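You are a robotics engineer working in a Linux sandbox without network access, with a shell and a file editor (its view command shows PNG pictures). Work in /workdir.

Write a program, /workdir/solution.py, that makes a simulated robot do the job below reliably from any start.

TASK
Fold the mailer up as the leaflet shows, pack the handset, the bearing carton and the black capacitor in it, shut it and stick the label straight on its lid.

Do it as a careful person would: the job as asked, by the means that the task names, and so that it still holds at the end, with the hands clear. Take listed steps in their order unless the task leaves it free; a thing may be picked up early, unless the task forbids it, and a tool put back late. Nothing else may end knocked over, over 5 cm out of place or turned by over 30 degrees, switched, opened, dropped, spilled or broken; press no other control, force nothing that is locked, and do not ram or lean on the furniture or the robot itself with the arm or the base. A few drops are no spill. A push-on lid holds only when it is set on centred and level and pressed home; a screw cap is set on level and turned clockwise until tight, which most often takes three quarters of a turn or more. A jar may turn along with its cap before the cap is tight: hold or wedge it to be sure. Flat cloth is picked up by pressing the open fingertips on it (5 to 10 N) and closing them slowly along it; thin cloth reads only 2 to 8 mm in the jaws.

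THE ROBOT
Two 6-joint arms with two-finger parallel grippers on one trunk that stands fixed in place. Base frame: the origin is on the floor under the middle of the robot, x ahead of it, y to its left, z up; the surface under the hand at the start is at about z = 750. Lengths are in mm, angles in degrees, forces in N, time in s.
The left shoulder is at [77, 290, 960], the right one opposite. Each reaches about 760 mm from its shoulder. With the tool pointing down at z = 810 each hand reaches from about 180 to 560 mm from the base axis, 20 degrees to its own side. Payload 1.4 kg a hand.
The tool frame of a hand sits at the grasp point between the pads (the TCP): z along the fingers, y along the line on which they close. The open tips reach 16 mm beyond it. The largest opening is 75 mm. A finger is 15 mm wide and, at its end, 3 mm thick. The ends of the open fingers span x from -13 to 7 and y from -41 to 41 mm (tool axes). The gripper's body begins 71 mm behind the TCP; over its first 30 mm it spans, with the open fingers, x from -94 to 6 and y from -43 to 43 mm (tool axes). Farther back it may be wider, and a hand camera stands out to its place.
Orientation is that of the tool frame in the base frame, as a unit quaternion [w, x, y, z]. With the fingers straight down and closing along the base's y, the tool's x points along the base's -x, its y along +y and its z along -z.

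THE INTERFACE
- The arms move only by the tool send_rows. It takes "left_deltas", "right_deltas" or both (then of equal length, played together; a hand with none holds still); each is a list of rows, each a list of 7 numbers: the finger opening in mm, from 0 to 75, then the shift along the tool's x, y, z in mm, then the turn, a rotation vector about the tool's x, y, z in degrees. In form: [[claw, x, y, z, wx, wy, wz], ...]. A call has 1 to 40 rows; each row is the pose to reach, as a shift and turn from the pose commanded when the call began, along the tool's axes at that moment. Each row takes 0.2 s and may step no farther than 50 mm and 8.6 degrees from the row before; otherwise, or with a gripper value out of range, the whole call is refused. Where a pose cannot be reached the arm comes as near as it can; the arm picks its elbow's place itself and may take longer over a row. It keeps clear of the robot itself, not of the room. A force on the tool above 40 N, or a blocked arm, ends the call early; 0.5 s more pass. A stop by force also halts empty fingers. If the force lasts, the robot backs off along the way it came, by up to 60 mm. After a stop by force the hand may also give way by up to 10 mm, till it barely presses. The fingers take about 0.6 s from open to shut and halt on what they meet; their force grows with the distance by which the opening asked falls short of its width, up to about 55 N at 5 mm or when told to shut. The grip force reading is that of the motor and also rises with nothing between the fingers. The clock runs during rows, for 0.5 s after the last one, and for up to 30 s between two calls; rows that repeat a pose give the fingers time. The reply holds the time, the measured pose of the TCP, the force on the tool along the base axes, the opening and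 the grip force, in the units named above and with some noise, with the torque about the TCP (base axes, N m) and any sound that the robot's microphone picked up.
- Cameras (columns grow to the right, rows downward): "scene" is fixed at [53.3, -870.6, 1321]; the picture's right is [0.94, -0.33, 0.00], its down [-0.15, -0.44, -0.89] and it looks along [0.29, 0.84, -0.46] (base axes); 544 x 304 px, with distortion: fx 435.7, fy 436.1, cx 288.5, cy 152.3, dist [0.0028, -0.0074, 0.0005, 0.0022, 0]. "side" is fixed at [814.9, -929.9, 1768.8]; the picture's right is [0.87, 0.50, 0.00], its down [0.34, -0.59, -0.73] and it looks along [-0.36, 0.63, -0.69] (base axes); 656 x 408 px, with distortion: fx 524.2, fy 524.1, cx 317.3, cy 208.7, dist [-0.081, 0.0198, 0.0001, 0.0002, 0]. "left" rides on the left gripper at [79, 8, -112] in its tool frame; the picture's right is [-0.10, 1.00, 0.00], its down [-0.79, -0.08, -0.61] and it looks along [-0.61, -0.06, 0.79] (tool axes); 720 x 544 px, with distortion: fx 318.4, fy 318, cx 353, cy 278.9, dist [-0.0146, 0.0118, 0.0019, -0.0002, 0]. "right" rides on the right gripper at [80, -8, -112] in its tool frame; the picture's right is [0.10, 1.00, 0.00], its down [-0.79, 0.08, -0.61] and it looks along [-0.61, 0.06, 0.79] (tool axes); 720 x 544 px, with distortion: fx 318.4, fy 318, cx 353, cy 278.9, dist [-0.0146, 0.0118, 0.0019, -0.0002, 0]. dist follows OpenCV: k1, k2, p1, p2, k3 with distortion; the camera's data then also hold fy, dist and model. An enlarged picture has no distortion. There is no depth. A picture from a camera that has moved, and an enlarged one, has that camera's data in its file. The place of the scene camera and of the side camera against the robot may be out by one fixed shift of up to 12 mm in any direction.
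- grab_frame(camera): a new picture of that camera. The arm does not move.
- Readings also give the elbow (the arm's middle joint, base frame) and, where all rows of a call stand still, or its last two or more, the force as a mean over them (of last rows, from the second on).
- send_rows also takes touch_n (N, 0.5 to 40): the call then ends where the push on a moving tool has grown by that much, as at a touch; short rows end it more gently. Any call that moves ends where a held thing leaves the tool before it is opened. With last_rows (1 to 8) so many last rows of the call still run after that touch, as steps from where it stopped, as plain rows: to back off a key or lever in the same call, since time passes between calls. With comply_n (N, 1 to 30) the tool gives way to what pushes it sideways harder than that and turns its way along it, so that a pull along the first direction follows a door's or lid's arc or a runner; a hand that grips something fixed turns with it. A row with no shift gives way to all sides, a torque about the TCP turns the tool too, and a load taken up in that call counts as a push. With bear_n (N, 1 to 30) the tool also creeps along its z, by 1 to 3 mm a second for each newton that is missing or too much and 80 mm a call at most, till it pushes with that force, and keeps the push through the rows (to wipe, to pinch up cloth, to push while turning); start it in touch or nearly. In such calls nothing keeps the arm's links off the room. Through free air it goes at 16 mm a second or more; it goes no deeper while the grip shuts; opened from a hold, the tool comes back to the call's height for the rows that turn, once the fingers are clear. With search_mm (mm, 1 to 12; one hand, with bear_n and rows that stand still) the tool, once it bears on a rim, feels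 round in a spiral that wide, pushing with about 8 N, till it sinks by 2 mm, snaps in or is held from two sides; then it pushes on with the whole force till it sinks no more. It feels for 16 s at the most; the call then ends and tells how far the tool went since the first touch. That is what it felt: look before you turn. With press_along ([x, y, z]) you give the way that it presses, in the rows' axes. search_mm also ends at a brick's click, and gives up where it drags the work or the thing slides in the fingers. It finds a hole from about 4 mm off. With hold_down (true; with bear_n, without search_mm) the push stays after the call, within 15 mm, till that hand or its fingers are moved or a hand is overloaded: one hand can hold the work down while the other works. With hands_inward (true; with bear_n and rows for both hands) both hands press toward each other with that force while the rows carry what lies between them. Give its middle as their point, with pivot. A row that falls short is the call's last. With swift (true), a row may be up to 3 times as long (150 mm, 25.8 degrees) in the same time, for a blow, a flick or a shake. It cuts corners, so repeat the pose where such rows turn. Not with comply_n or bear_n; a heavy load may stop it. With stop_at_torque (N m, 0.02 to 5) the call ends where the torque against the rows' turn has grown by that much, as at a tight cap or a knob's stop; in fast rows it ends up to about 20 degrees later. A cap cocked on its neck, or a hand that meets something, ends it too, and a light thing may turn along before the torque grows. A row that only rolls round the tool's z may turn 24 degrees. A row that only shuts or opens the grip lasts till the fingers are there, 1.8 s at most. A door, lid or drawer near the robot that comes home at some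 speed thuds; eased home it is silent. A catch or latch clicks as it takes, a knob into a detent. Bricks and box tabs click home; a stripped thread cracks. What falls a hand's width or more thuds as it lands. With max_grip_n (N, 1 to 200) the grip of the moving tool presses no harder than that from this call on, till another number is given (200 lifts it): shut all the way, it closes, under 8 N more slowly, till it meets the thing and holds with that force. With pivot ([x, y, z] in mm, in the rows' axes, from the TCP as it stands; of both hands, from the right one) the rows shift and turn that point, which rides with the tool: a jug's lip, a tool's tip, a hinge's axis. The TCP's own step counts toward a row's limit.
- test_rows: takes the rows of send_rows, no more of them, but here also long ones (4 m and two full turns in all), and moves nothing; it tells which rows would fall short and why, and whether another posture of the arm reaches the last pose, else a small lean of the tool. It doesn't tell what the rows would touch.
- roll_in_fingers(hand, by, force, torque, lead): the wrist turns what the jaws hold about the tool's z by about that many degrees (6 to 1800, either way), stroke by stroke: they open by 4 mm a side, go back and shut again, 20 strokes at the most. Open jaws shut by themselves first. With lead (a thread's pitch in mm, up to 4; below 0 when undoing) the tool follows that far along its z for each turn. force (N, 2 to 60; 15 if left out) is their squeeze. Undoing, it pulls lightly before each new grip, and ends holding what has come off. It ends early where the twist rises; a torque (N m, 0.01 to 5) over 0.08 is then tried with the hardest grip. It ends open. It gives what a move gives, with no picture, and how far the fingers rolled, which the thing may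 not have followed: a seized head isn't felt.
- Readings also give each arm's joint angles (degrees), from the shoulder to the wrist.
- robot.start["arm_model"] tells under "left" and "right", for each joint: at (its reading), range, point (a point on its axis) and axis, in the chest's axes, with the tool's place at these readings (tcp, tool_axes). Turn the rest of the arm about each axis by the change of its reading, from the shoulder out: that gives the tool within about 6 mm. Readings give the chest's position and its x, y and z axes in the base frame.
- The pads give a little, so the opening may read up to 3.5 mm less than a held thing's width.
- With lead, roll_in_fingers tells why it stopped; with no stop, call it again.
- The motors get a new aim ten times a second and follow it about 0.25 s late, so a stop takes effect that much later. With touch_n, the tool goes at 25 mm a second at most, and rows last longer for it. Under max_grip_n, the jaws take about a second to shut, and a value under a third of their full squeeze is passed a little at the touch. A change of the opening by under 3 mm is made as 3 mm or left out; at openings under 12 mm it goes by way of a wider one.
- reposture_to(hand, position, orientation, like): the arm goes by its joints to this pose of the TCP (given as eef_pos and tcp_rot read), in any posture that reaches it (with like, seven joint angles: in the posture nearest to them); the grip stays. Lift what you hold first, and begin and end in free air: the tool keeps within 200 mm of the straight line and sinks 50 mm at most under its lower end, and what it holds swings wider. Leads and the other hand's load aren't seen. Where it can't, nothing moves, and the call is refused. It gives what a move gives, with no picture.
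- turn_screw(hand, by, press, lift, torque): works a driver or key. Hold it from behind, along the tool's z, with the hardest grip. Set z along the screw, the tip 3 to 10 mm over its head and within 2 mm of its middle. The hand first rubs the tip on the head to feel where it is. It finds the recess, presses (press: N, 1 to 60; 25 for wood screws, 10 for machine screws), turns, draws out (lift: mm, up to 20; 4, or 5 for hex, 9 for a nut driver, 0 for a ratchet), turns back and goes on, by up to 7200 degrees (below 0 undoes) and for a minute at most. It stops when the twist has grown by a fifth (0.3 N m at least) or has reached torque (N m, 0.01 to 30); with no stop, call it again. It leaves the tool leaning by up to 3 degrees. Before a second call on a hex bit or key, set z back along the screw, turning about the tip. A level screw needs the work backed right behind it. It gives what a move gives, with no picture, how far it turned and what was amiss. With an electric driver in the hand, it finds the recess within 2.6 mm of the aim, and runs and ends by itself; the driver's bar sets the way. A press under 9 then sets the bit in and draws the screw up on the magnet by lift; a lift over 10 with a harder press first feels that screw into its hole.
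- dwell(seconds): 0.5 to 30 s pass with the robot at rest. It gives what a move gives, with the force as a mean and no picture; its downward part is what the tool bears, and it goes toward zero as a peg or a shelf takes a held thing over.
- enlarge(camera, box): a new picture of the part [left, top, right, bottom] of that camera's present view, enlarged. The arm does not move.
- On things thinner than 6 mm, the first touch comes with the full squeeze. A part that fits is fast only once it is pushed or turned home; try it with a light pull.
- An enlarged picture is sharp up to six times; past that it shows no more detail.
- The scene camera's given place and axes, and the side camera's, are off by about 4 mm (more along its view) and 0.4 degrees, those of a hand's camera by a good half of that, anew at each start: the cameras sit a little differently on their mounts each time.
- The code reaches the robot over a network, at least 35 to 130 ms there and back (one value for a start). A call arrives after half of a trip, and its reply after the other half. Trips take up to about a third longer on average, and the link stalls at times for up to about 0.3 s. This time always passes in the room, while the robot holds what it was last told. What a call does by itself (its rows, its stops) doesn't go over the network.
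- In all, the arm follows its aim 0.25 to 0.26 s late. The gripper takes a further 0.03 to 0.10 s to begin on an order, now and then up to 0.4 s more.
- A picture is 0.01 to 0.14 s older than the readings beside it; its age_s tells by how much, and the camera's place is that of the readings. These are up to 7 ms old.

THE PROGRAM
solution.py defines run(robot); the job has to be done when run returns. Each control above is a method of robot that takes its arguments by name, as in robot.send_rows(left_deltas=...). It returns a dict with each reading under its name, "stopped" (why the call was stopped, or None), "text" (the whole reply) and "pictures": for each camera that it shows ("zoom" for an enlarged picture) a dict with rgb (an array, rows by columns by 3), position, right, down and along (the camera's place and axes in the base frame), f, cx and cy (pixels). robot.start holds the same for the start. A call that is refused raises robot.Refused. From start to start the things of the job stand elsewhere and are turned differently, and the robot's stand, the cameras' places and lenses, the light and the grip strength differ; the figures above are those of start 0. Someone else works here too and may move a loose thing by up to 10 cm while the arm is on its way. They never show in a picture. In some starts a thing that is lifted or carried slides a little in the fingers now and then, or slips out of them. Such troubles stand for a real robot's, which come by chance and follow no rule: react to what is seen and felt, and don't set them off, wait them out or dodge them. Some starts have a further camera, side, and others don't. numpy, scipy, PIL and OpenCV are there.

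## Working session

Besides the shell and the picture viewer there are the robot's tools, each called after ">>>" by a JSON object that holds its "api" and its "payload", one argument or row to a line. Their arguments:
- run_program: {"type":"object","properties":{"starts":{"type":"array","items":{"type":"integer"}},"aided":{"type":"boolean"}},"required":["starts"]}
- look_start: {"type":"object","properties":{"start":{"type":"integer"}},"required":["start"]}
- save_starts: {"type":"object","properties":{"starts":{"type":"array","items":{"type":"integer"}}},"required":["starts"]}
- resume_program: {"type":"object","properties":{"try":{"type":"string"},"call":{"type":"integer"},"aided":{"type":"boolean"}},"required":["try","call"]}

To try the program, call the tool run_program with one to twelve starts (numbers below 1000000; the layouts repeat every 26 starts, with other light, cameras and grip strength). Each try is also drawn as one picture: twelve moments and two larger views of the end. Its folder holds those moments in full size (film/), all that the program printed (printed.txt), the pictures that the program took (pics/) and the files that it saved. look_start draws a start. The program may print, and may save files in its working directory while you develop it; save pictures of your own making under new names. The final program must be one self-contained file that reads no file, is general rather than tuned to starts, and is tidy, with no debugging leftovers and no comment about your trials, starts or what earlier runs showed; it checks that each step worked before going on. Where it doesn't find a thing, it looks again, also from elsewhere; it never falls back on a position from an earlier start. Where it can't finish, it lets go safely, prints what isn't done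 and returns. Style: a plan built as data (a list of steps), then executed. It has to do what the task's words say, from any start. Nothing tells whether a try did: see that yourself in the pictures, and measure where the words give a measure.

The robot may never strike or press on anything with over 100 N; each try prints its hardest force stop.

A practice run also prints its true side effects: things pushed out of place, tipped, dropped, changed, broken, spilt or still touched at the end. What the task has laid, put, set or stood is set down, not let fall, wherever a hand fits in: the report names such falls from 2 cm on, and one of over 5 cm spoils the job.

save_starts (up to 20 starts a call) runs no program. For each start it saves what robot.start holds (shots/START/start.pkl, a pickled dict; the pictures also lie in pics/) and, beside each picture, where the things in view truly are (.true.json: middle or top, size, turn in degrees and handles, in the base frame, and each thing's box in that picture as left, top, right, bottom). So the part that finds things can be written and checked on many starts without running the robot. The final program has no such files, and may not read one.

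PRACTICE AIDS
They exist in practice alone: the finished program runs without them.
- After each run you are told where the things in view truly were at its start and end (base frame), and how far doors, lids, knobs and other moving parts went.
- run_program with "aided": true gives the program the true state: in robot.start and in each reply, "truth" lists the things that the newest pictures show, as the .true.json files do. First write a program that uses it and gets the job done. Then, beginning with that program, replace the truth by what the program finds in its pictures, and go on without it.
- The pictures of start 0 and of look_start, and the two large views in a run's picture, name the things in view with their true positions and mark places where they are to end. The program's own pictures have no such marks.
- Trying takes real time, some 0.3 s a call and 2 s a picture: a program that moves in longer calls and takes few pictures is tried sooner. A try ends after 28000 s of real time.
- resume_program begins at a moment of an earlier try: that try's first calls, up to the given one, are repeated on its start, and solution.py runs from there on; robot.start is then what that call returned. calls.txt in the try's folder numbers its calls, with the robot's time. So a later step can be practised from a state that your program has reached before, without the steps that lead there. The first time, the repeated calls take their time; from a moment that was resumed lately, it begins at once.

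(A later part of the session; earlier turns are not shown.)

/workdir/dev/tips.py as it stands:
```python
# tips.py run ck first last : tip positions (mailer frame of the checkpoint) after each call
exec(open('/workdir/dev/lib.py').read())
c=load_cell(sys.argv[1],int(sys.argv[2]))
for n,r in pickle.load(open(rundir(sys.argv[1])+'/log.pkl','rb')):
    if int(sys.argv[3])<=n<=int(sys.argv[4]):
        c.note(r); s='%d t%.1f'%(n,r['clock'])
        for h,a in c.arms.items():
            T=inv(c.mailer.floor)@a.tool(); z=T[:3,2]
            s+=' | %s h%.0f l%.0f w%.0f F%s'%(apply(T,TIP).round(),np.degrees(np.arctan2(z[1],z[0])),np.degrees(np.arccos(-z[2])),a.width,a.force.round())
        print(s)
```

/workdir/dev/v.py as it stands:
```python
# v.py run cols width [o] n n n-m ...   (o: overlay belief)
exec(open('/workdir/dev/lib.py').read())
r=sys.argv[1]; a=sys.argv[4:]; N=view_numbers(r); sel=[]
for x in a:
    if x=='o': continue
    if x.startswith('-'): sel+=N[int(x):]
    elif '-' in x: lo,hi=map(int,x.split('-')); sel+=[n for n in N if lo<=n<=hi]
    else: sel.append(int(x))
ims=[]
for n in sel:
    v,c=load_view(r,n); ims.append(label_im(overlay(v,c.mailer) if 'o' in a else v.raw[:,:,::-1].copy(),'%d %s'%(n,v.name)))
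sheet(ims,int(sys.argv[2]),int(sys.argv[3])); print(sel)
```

```bash
cd /workdir && cat dev/dryA.txt dev/dryB.txt | cut -c1-200; python3 dev/tips.py 043 24 628 648 | cut -c1-80; python3 dev/v.py 043 4 400 -12; grep -c . runs/043_start4/calls.txt
```

```text
0 FAILED 24 pack the handset the left hand has no room for its work ['pack', 'plan_transfer', 'choose', 'choose'] [397.5  35.6] 0
1 FAILED 24 pack the handset the left hand has no room for its work ['pack', 'plan_transfer', 'choose', 'choose'] [397.9  55.8] 0
2 FAILED 21 roll the right wall in the right hand has no room for its work ['roll_side', 'sweep_poses', 'choose', 'choose'] [425.   95.2] 0
   seen True [5. 1. 1.]
3 FAILED 25 pack the black capacitor the left hand has no room for its work ['pack', 'plan_transfer', 'choose', 'choose'] [397.9  53.2] 0
   seen True [5. 1. 1.]
   seen True [-5. 43.  3.]
   seen True [ -4. -45.   1.]
4 ok t435 cpu 29 [403.   95.  762.8] 0
   seen True [5. 1. 1.]
   seen True [-5. 43.  3.]
   seen True [ -4. -45.   1.]
5 ok t430 cpu 32 [397.3  26.2 762.8] 0
6 FAILED 18 shift the box there is no good place for the mailer ['shift_box', 'carry'] [402.1  14.5] 0
7 FAILED 6 bend the front wall the right hand has no room for its work ['bend_front_wall', 'pin_pose', 'choose', 'choose'] [282.6 -66.3] -2
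8 FAILED 24 pack the handset the left hand has no room for its work ['pack', 'plan_transfer', 'choose', 'choose'] [398.   57.4] 0
   seen True [5. 1. 1.]
   seen True [-5. 43.  3.]
   seen True [ -4. -45.   1.]
9 ok t440 cpu 27 [403.   96.8 762.8] 0
   seen True [5. 1. 1.]
10 FAILED 25 pack the black capacitor the left hand has no room for its work ['pack', 'plan_transfer', 'choose', 'choose'] [397.3  26.3] 0
11 FAILED 18 shift the box there is no good place for the mailer ['shift_box', 'carry'] [402.    1.1] 0
12 FAILED 24 pack the handset the left hand has no room for its work ['pack', 'plan_transfer', 'choose', 'choose'] [397.   12.8] 0
13 FAILED 18 shift the box there is no good place for the mailer ['shift_box', 'carry'] [404.9 -85. ] 0
14 FAILED 18 shift the box there is no good place for the mailer ['shift_box', 'carry'] [402.8 -40.1] 0
15 FAILED 24 pack the handset the left hand has no room for its work ['pack', 'plan_transfer', 'choose', 'choose'] [397.9  53.2] 0
   seen True [5. 1. 1.]
16 FAILED 25 pack the black capacitor the left hand has no room for its work ['pack', 'plan_transfer', 'choose', 'choose'] [398.   57.4] 0
17 FAILED 18 shift the box there is no good place for the mailer ['shift_box', 'carry'] [363.3 -38.4] 6
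18 FAILED 18 shift the box there is no good place for the mailer ['shift_box', 'carry'] [402.9 -43.9] 0
   seen True [5. 1. 1.]
   seen True [-5. 43.  3.]
   seen True [ -4. -45.   1.]
19 ok t429 cpu 31 [397.3  29.8 762.8] 0
   seen True [5. 1. 1.]
20 FAILED 25 pack the black capacitor the left hand has no room for its work ['pack', 'plan_transfer', 'choose', 'choose'] [397.3  25.9] 0
21 FAILED 18 shift the box there is no good place for the mailer ['shift_box', 'carry'] [402.8 -40.1] 0
22 FAILED 5 take the wing the left hand has no room for its work ['take_wing', 'pinch_poses', 'choose', 'choose'] [446.6 -12.2] -18
23 FAILED 18 shift the box there is no good place for the mailer ['shift_box', 'carry'] [402.7 -34.7] 0
   seen True [5. 1. 1.]
   seen True [-5. 43.  3.]
   seen True [ -4. -45.   1.]
24 ok t446 cpu 27 [403.   96.8 762.8] 0
   seen True [5. 1. 1.]
   seen True [-5. 43.  3.]
   seen True [ -4. -45.   1.]
25 ok t436 cpu 28 [403.   95.  762.8] 0
629 t619.8 | [-120.  150.   83.] h-71 l20 w44 F[ 2.  0. -1.] | [-105. -466.  187
631 t622.6 | [ -9. -43.  96.] h-84 l20 w44 F[-3.  2. -1.] | [-105. -466.  187.] 
633 t623.5 | [ -6. -44.  94.] h-90 l18 w44 F[-5.  3. -0.] | [-105. -466.  187.] 
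635 t625.5 | [ 10. -56.  47.] h-82 l20 w44 F[-0.  1.  2.] | [-105. -466.  187.] 
637 t626.7 | [  9. -55.  44.] h-82 l20 w44 F[ 2. -0.  2.] | [-105. -466.  187.] 
639 t627.8 | [-21. -32.  10.] h-106 l15 w44 F[ 0. -1.  3.] | [-105. -466.  187.]
641 t629.8 | [-22. -33.   7.] h-105 l15 w44 F[ 0.  1. 11.] | [-105. -466.  187.]
644 t632.0 | [-22. -33.  10.] h-105 l15 w50 F[0. 1. 1.] | [-105. -466.  187.] h-
646 t634.6 | [-10. -42.  94.] h-84 l20 w50 F[ 2. -1. -0.] | [-105. -466.  187.] 
648 t637.6 | [-57. -57. 107.] h26 l31 w50 F[ 1. -2.  0.] | [-105. -466.  187.] h
[538, 551, 566, 573, 576, 589, 604, 611, 614, 627, 642, 649]
649
```

View /workdir/dev/m.png

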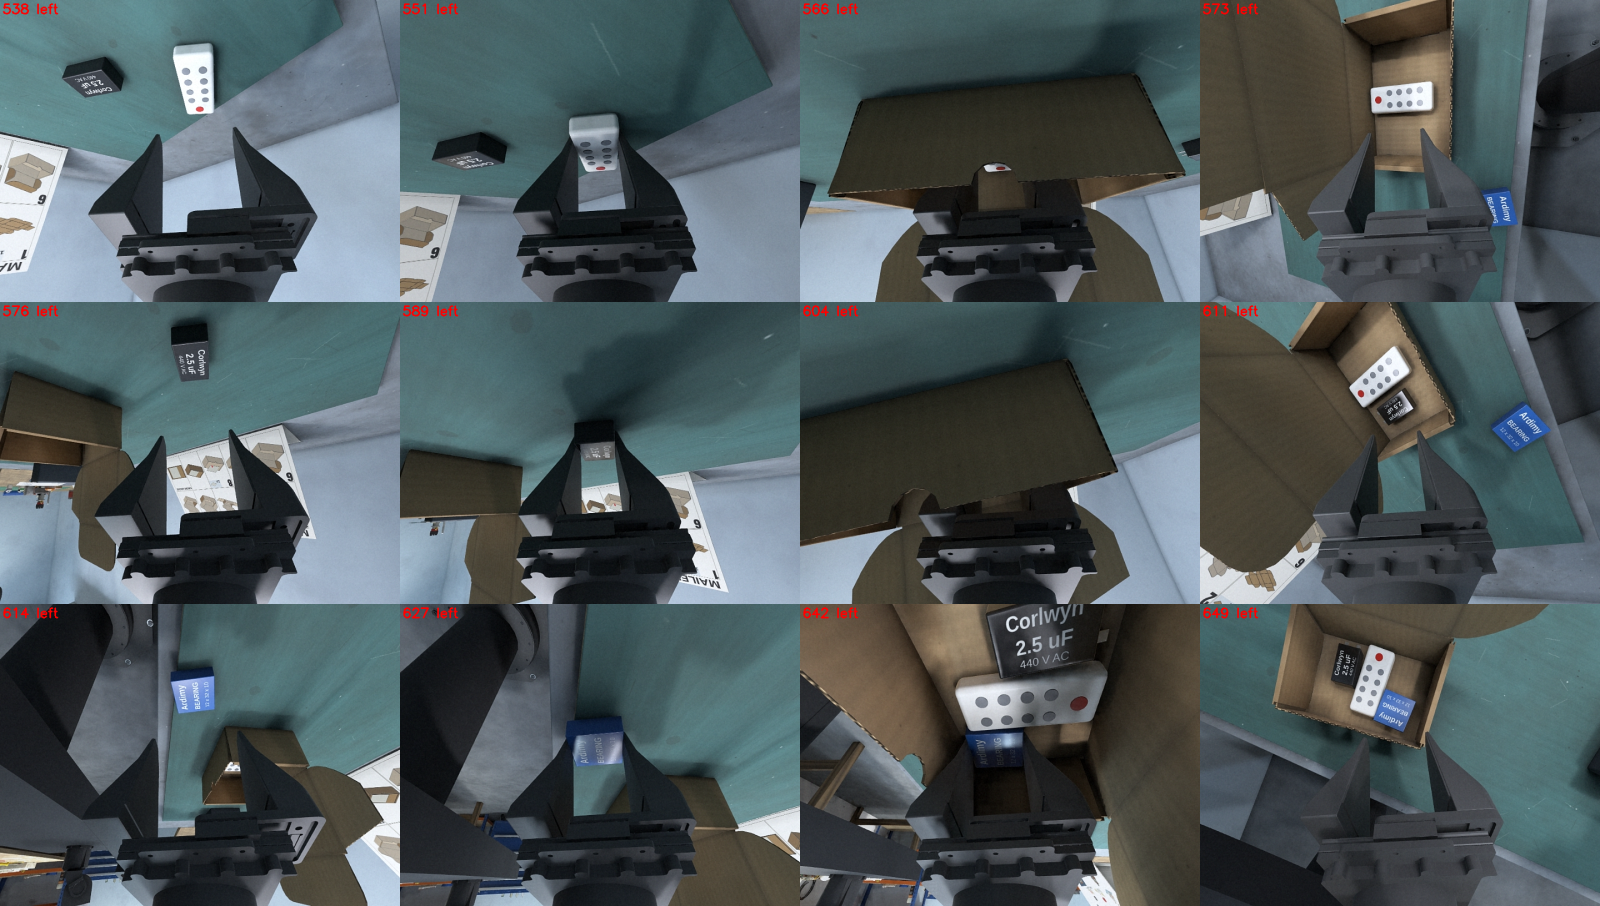

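```bash
cd /workdir && ls && wc -l sol/*.py
```

```text
build.py
dev
exp
mk.py
pics
runs
shots
sol
solution.py
src
start0
  148 sol/10_geometry.py
  196 sol/20_arm.py
  117 sol/30_mailer.py
  323 sol/40_vision.py
  327 sol/50_cell.py
  129 sol/60_survey.py
  213 sol/70_skills.py
  450 sol/80_fold.py
   66 sol/82_pack.py
   29 sol/90_plan.py
 1998 total
```

```bash
cd /workdir && cat sol/00*.py sol/10_geometry.py sol/20_arm.py sol/30_mailer.py
```

```text
"""Fold the mailer, pack it, shut it and label it.

The arms are first calibrated against the flat blank. Every crease is then folded well past
its place, so that it springs back to where it belongs and no hand has to hold it there.
Lengths are in mm, angles in degrees, forces in N; a pose is a 4 x 4 matrix in the base frame.
"""
import re
from contextlib import suppress
from functools import lru_cache
from itertools import product

import cv2
import numpy as np
from scipy.ndimage import map_coordinates
from scipy.optimize import least_squares
from scipy.spatial import ConvexHull, cKDTree
from scipy.spatial.transform import Rotation


class Trouble(Exception):
    """A step did not work."""


class Slip(Trouble):
    """A move ended because what was between the fingers gave way or left them."""


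# ---------------------------------------------------------------------------- geometry

DOWN = np.diag([-1.0, 1.0, -1.0])
UP = np.array([0.0, 0.0, 1.0])
ZERO = np.zeros(3)


def rx(deg):
    c, s = np.cos(np.radians(deg)), np.sin(np.radians(deg))
    return np.array([[1, 0, 0], [0, c, -s], [0, s, c]])


def ry(deg):
    c, s = np.cos(np.radians(deg)), np.sin(np.radians(deg))
    return np.array([[c, 0, s], [0, 1, 0], [-s, 0, c]])


def rz(deg):
    c, s = np.cos(np.radians(deg)), np.sin(np.radians(deg))
    return np.array([[c, -s, 0], [s, c, 0], [0, 0, 1]])


def turn(vector):
    return cv2.Rodrigues(np.radians(np.asarray(vector, float)))[0]


def turn_vector(matrix):
    return Rotation.from_matrix(matrix).as_rotvec(degrees=True)


def unit(v):
    return np.asarray(v, float) / np.linalg.norm(v)


def wrap(deg, period=360):
    return (deg + period / 2) % period - period / 2


def pose(position=(0, 0, 0), rotation=None):
    T = np.eye(4)
    T[:3, 3] = position
    if rotation is not None:
        T[:3, :3] = rotation
    return T


def about(point, rotation):
    """The motion that turns about a point."""
    return pose(np.asarray(point, float) - rotation @ point, rotation)


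def inv(T):
    return pose(-T[:3, :3].T @ T[:3, 3], T[:3, :3].T)


def apply(T, points):
    return np.asarray(points, float) @ T[:3, :3].T + T[:3, 3]


def yaw_of(T):
    return np.degrees(np.arctan2(T[1, 0], T[0, 0]))


def blend(A, B, t):
    w = turn_vector(A[:3, :3].T @ B[:3, :3])
    return pose(A[:3, 3] + t * (B[:3, 3] - A[:3, 3]), A[:3, :3] @ turn(w * t))


def gap(A, B):
    """Distance and angle between two poses."""
    cosine = (np.trace(A[:3, :3].T @ B[:3, :3]) - 1) / 2
    return np.linalg.norm(B[:3, 3] - A[:3, 3]), np.degrees(np.arccos(np.clip(cosine, -1, 1)))


def aim(heading, lean, spin):
    """Fingers that lean from straight down toward a heading, spun about their own axis."""
    return rz(heading) @ ry(-lean) @ rz(spin) @ DOWN


def corners(xs, ys, zs):
    return np.array(list(product(xs, ys, zs)), float)


def spaced(a, b, step):
    return np.linspace(a, b, int(np.ceil(np.linalg.norm(np.subtract(b, a)) / step)) + 1)


def block_cloud(xs, ys, zs, step):
    """Points on the faces of a block."""
    points = corners(spaced(*xs, step), spaced(*ys, step), spaced(*zs, step))
    return points[(np.isclose(points, points.min(0)) | np.isclose(points, points.max(0))).any(1)]


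def thinned(points, step=6):
    return points[np.unique(points // step @ (1, 1e3, 1e6), return_index=True)[1]]


def inside(outline, points):
    """Which of the 2-d points lie in the polygon."""
    a, b = outline[:, None, :], np.roll(outline, -1, 0)[:, None, :]
    x, y = points[:, 0], points[:, 1]
    dy = b[..., 1] - a[..., 1]
    cross = a[..., 0] + (y - a[..., 1]) * (b[..., 0] - a[..., 0]) / np.where(dy == 0, 1e-9, dy)
    return (((a[..., 1] > y) != (b[..., 1] > y)) & (x < cross)).sum(0) % 2 == 1


def climb(score, start, steps, halvings):
    """Pattern search for the highest score."""
    best, steps = np.array(start, float), np.array(steps, float)
    top = score(best)
    for _ in range(halvings):
        for _ in range(8):
            before = top
            for step in np.vstack([np.diag(steps), -np.diag(steps)]):
                value = score(best + step)
                if value > top:
                    best, top = best + step, value
            if top == before:
                break
        steps = steps / 2
    return best, top
# ---------------------------------------------------------------------------- the arms' build

HANDS = ('left', 'right')
SIGN = {'left': 1, 'right': -1}
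OTHER = {'left': 'right', 'right': 'left'}
JOINT_RANGE = np.array([[-148, 173], [-88, 118], [22, 175], [-88, 88], [2, 178], [-118, 118]], float)
STIFFNESS = np.array([80, 80, 80, 30, 15, 10.0])           # N m per radian
FRICTION = np.array([0.2, 0.75, 0.52, 0.34, 0.34, 0.32])   # degrees by which a joint trails
SAG = np.array([0, 0.04, 0.12, 0.4, 0.3, 0.2])             # degrees per N m that no reading shows
MASSES = ((1.47, (0, 0, 132)), (0.98, (125, 0, 55)), (0.47, (0, 0, -40)), (0.4, (0, 0, -20)), (0.7, (-40, 0, -100)))
TIP = np.array([-1.0, 0.0, 14.0])
WRIST = np.array([-44, 0, -166.3])
FINGER = ((0, 12.6, 3), (40, 43, 8), (53, 53, 13), (71, 99, 21), (87, 99, 25))   # height, width, thickness


def link_frames(hand, q):
    """Frames of the turret, upper arm, forearm, wrist link, roll motor and tool."""
    s = SIGN[hand]
    turret = pose((60, 300 * s, 960), rz(-s * q[0]))
    upper = turret @ pose((20, 0, 0), ry(q[1]))
    fore = upper @ pose((0, 0, 264), ry(q[2] - 90))
    wrist = fore @ pose((245, 0, 60), ry(q[3] - 90))
    motor = wrist @ pose((0, 0, -74), rx(s * (q[4] - 90)))
    tool = motor @ pose(rotation=rz(s * q[5])) @ pose((-44, 0, -166.3), DOWN)
    return turret, upper, fore, wrist, motor, tool


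def forward(hand, q):
    return link_frames(hand, q)[-1]


def inverse(hand, T):
    """Joint angles for a tool pose; the elbow is stretched where the pose is too far away."""
    s = SIGN[hand]
    w = apply(T, WRIST) - (60, 300 * s, 960)
    yaw = np.degrees(np.arctan2(w[1], w[0]))
    M = rz(-yaw) @ T[:3, :3] @ DOWN
    pitch = np.arctan2(M[0, 2], M[2, 2])
    side = np.degrees(np.arcsin(min(1, max(-1, -M[1, 2]))))
    roll = np.degrees(np.arctan2(M[1, 0], M[1, 1]))
    r = np.hypot(w[0], w[1]) - 20 + 74 * np.sin(pitch)
    z = w[2] + 74 * np.cos(pitch)
    fore = np.hypot(245, 60)
    c = min(1, max(-1, (r * r + z * z - 264 ** 2 - fore ** 2) / (2 * 264 * fore)))
    bend = np.arccos(c)
    q2 = np.degrees(np.arctan2(r, z) - np.arctan2(fore * np.sin(bend), 264 + fore * c))
    q3 = np.degrees(bend + np.arctan2(60, 245))
    return np.array([-s * yaw, q2, q3, 180 + np.degrees(pitch) - q2 - q3, 90 + s * side, s * roll])


def within_range(q):
    return q.clip(JOINT_RANGE[:, 0] + 0.5, JOINT_RANGE[:, 1] - 0.5)


def read_pose(reading, hand):
    w, x, y, z = reading[hand + '_tcp_rot']
    return pose(reading[hand + '_eef_pos'], Rotation.from_quat([x, y, z, w]).as_matrix())


def at(point, rotation, tip=TIP):
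    """The tool pose that has the fingertips at a point."""
    return pose(np.asarray(point, float) - rotation @ tip, rotation)


def joint_margin(q):
    return min((q - JOINT_RANGE[:, 0]).min(), (JOINT_RANGE[:, 1] - q).min())


def joint_axes(hand, frames):
    """Direction of, and a point on, each joint's axis."""
    turret, upper, fore, wrist, motor, _ = frames
    s = SIGN[hand]
    axes = [-s * UP, upper[:3, 1], fore[:3, 1], wrist[:3, 1], s * motor[:3, 0], s * motor[:3, 2]]
    return np.array(axes), np.array([F[:3, 3] for F in (turret, upper, fore, wrist, motor, motor)])


def joint_torques(hand, q, force):
    """What each joint must give, in N m, for the fingertips to push with a force."""
    frames = link_frames(hand, q)
    axes, origins = joint_axes(hand, frames)
    return (np.cross(apply(frames[-1], TIP) - origins, force) * axes).sum(1) / 1000


def sag(hand, q):
    """How far the arm's own weight bends each joint."""
    frames = link_frames(hand, q)
    axes, origins = joint_axes(hand, frames)
    mass = np.array([0] + [m for m, _ in MASSES])
    centres = np.array([(0, 0, 0)] + [apply(F, c) for F, (_, c) in zip(frames[1:], MASSES)])
    arms = np.triu(np.ones((6, 6))) * mass
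    levers = arms @ centres - arms.sum(1)[:, None] * origins
    return SAG * 9.81e-3 * (levers[:, 0] * axes[:, 1] - levers[:, 1] * axes[:, 0])


class Shape:
    """A union of convex parts."""

    def __init__(self, parts):
        hulls = [np.unique(ConvexHull(part).equations.round(4), axis=0) for part in parts]
        self.parts = parts
        self.planes = np.vstack(hulls).astype(np.float32)
        self.starts = np.cumsum([0] + [len(hull) for hull in hulls[:-1]])
        self.vertices = np.vstack(parts)
        self.bounds = self.vertices.min(0) - 30, self.vertices.max(0) + 30
        self.cloud = np.unique(np.vstack([
            spaced(part[i], part[j], 14) for part in parts for face in ConvexHull(part).simplices
            for i, j in zip(face, np.roll(face, 1))]) // 9 * 9 + 4.5, axis=0)

    def distances(self, points):
        beyond = self.planes[:, :3] @ points.T.astype(np.float32) + self.planes[:, 3:]
        return np.maximum.reduceat(beyond, self.starts).min(0)


@lru_cache(maxsize=None)
def hand_shape(opening, load):
    """The gripper with its camera and the corners of what it carries, in the tool frame."""
    parts = [np.array(load)] if load else []
    for s in (1, -1):
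        cuts = [corners((5 - width, 5), (s * opening / 2, s * (opening / 2 + thick)), (16 - height,))
                for height, width, thick in FINGER]
        parts += [np.vstack(pair) for pair in zip(cuts, cuts[1:])]
    ring = [rz(a) @ (33, 0, 0) for a in range(0, 360, 45)]
    parts.append(corners((-94, 6), (-46, 46), (-71, -101)))
    parts.append(np.array([p + (-44, 0, z) for p in ring for z in (-101, -196)]))
    parts.append(corners((-15, 70), (-10, 10), (-104, -120)))
    parts.append(corners((62, 99), (-22, 22), (-93, -131)))
    return Shape(parts)


def link_spheres(frames):
    """Centres of spheres of 40 mm radius that cover the wrist and the forearm."""
    fore, wrist, motor = (F[:3, 3] for F in frames[2:5])
    return np.vstack([np.linspace(motor, wrist, 3), np.linspace(wrist, fore, 7)[1:]])


class Arm:
    """One arm: how its readings err, what it was told and where it is."""

    def __init__(self, hand):
        self.hand = hand
        self.errors = np.zeros(17)      # joint zeros, foot shift, foot tilt, camera shift, camera turn
        self.mount = np.eye(4)
        self.joints = np.zeros(6)
        self.command = np.eye(4)
        self.goal = np.zeros(6)
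        self.lead = np.zeros(6)
        self.heading = np.zeros(6)
        self.opening = 75.0
        self.width = 75.0
        self.force = np.zeros(3)
        self.load = ()

    def foot(self):
        tilt = rx(self.errors[9]) @ ry(self.errors[10])
        return pose(self.errors[6:9]) @ about((60, 300 * SIGN[self.hand], 900), tilt)

    def frames(self, q):
        """True link frames at these readings."""
        foot = self.foot()
        return [foot @ F for F in link_frames(self.hand, q + self.errors[:6] + sag(self.hand, q))]

    def tool(self, q=None):
        return self.frames(self.joints if q is None else q)[-1]

    def target(self):
        return self.tool(self.goal)

    def tip(self):
        return apply(self.tool(), TIP)

    def camera(self, q=None):
        return self.tool(q) @ pose(self.errors[11:14]) @ self.mount @ pose(rotation=turn(self.errors[14:17]))

    def readings_for(self, T):
        """The joint readings at which the tool truly has this pose."""
        q = inverse(self.hand, inv(self.foot()) @ T) - self.errors[:6]
        return q - sag(self.hand, q)

    def lead_for(self, T, force):
        """How far the joints must be sent beyond a pose for the fingertips to push with a force."""
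        return np.degrees(joint_torques(self.hand, self.readings_for(T), force) / STIFFNESS)

    def row_to(self, T, opening):
        step = inv(self.command) @ T
        return [float(v) for v in (opening, *step[:3, 3], *turn_vector(step[:3, :3]))]

    def shape(self, opening=None):
        return hand_shape(int(np.ceil((self.opening if opening is None else opening) / 5) * 5), self.load)

    def carries(self, points):
        self.load = tuple(map(tuple, apply(inv(self.target()), points)))

    def cloud(self, q=None, opening=None):
        frames = self.frames(self.joints if q is None else q)
        shell = corners((-23, 23), (-23, 23), (-23, 23))
        return np.vstack([apply(frames[-1], self.shape(opening).cloud)] + [shell + c for c in link_spheres(frames)])
# ---------------------------------------------------------------------------- the mailer's build

BOARD_Z = 762.0
CARD = 1.6
SIDES = {'left': 1, 'right': -1}


def mirrored(points):
    return [(x, -y) for x, y in points[::-1]]


def build_panels():
    """The flat blank, x toward the lid: name -> (parent, point on the crease, fold axis, outline)."""
    notch = [(-118 + 10.5 * np.sin(a), -10.5 * np.cos(a)) for a in np.linspace(0, np.pi, 7)]
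    corner = [(263 + 22 * np.sin(a), 51 + 22 * np.cos(a)) for a in np.linspace(0, np.pi / 2, 5)]
    ear = [(58, 83.3), (58.2, 131), (62.1, 135), (101, 135), (114.8, 110.6), (116.4, 83.3)]
    wing = [(121, 77.5), (121.7, 86.4), (125.6, 96), (131.3, 104.1), (139, 111.8), (152.5, 121.8),
            (166.7, 130.8), (204.8, 130.8), (223.3, 77.5)]
    panels = {
        'floor': (None, (0, 0), (0, 0), [(-56, -86), (-56, 86), (56, 86), (56, -86)]),
        'front': ('floor', (-56, 0), (0, 1), [(-56, 83.3), (-56, -83.3), (-118, -83.3)] + notch + [(-118, 83.3)]),
        'back': ('floor', (56, 0), (0, -1), [(56, -83.3), (56, 83.3), (118, 83.3), (118, -83.3)]),
        'lid': ('back', (118, 0), (0, -1), [(118, -77.5), (118, 77.5), (228.3, 77.5), (228.3, -77.5)]),
        'tuck': ('lid', (228.3, 0), (0, -1), [(228.3, -73), (228.3, 73)] + corner + mirrored(corner)),
    }
    for side, s in SIDES.items():
        for name, parent, crease, outline in (
                ('front ear', 'front', 83.3, [(-x, y) for x, y in ear[::-1]]),
                ('back ear', 'back', 83.3, ear),
                ('outer', 'floor', 86, [(-57, 86), (-57, 147.6), (57, 147.6), (57, 86)]),
                ('top', side + ' outer', 147.8, [(-53.7, 147.8), (-53.7, 152.6), (53.7, 152.6), (53.7, 147.8)]),
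                ('inner', side + ' top', 152.6, [(-53.7, 152.6), (-51, 212.6), (51, 212.6), (53.7, 152.6)]),
                ('wing', 'lid', 77.5, wing)):
            panels[f'{side} {name}'] = (parent, (0, s * crease), (s, 0), outline if s > 0 else mirrored(outline))
    return {name: (parent, np.array([*point, 0.0]), np.array([*axis, 0.0]), np.array(outline, float))
            for name, (parent, point, axis, outline) in panels.items()}


PANELS = build_panels()
OUTLINES = {name: np.c_[panel[3], np.zeros(len(panel[3]))] for name, panel in PANELS.items()}
CREASES = [name for name in PANELS if name != 'floor']


def lineage(name):
    """The creases between the floor and a panel."""
    return [] if name == 'floor' else lineage(PANELS[name][0]) + [name]


@lru_cache(maxsize=None)
def panel_edges(name):
    """Points along a panel's outline and the outward direction at each."""
    outline = PANELS[name][3]
    points, outward = [], []
    for a, b in zip(outline, np.roll(outline, -1, 0)):
        count = int(np.linalg.norm(b - a) / 5)
        if count:
            normal = unit((a[1] - b[1], b[0] - a[0]))
            if inside(outline, ((a + b) / 2 + 0.3 * normal)[None])[0]:
                normal = -normal
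            points += [(*(a + (b - a) * (k + 0.5) / count), 0) for k in range(count)]
            outward += [(*normal, 0)] * count
    return np.array(points), np.array(outward)


@lru_cache(maxsize=None)
def panel_cloud(name):
    outline = PANELS[name][3]
    low, high = outline.min(0), outline.max(0)
    grid = corners(np.arange(low[0] + 6, high[0], 11), np.arange(low[1] + 6, high[1], 11), (0,)).reshape(-1, 3)
    return np.vstack([OUTLINES[name], panel_edges(name)[0], grid[inside(outline, grid)]])


class Mailer:
    """Where the mailer's floor is and how far each crease is folded."""

    def __init__(self, floor, angles=None):
        self.floor = floor
        self.angles = {name: 0.0 for name in CREASES} | (angles or {})
        self.poses = {'floor': floor}
        for name in CREASES:
            parent, point, axis, _ = PANELS[name]
            self.poses[name] = self.poses[parent] @ about(point, turn(axis * self.angles[name]))

    def folded(self, angles):
        return Mailer(self.floor, self.angles | angles)

    def moved(self, motion):
        return Mailer(motion @ self.floor, self.angles)

    def point(self, panel, x, y, z=0.0):
        """A point given in the coordinates of the flat blank; z is on the inner face."""
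        return apply(self.poses[panel], (x, y, z))

    def hinge(self, name):
        _, point, axis, _ = PANELS[name]
        return apply(self.poses[name], point), self.poses[name][:3, :3] @ axis

    def yaw(self):
        return yaw_of(self.floor)

    def cloud(self, without=()):
        clouds = [apply(T, panel_cloud(name)) for name, T in self.poses.items() if name not in without]
        return np.vstack([np.zeros((0, 3))] + clouds)

    def hits(self, eye, points):
        """How far along each sight line, as a share of the way to its point, each panel is met."""
        shares = np.full((len(PANELS), len(points)), np.inf)
        for k, (name, T) in enumerate(self.poses.items()):
            start, ends = apply(inv(T), eye), apply(inv(T), points)
            share = start[2] / (start[2] - ends[:, 2] + 1e-9)
            met = inside(PANELS[name][3], start + share[:, None] * (ends - start)) & (share > 0)
            shares[k, met] = share[met]
        return shares


def lying(x, y, yaw):
    return pose((x, y, BOARD_Z + CARD / 2), rz(yaw))cat: 'sol/00*.py': No such file or directory
```

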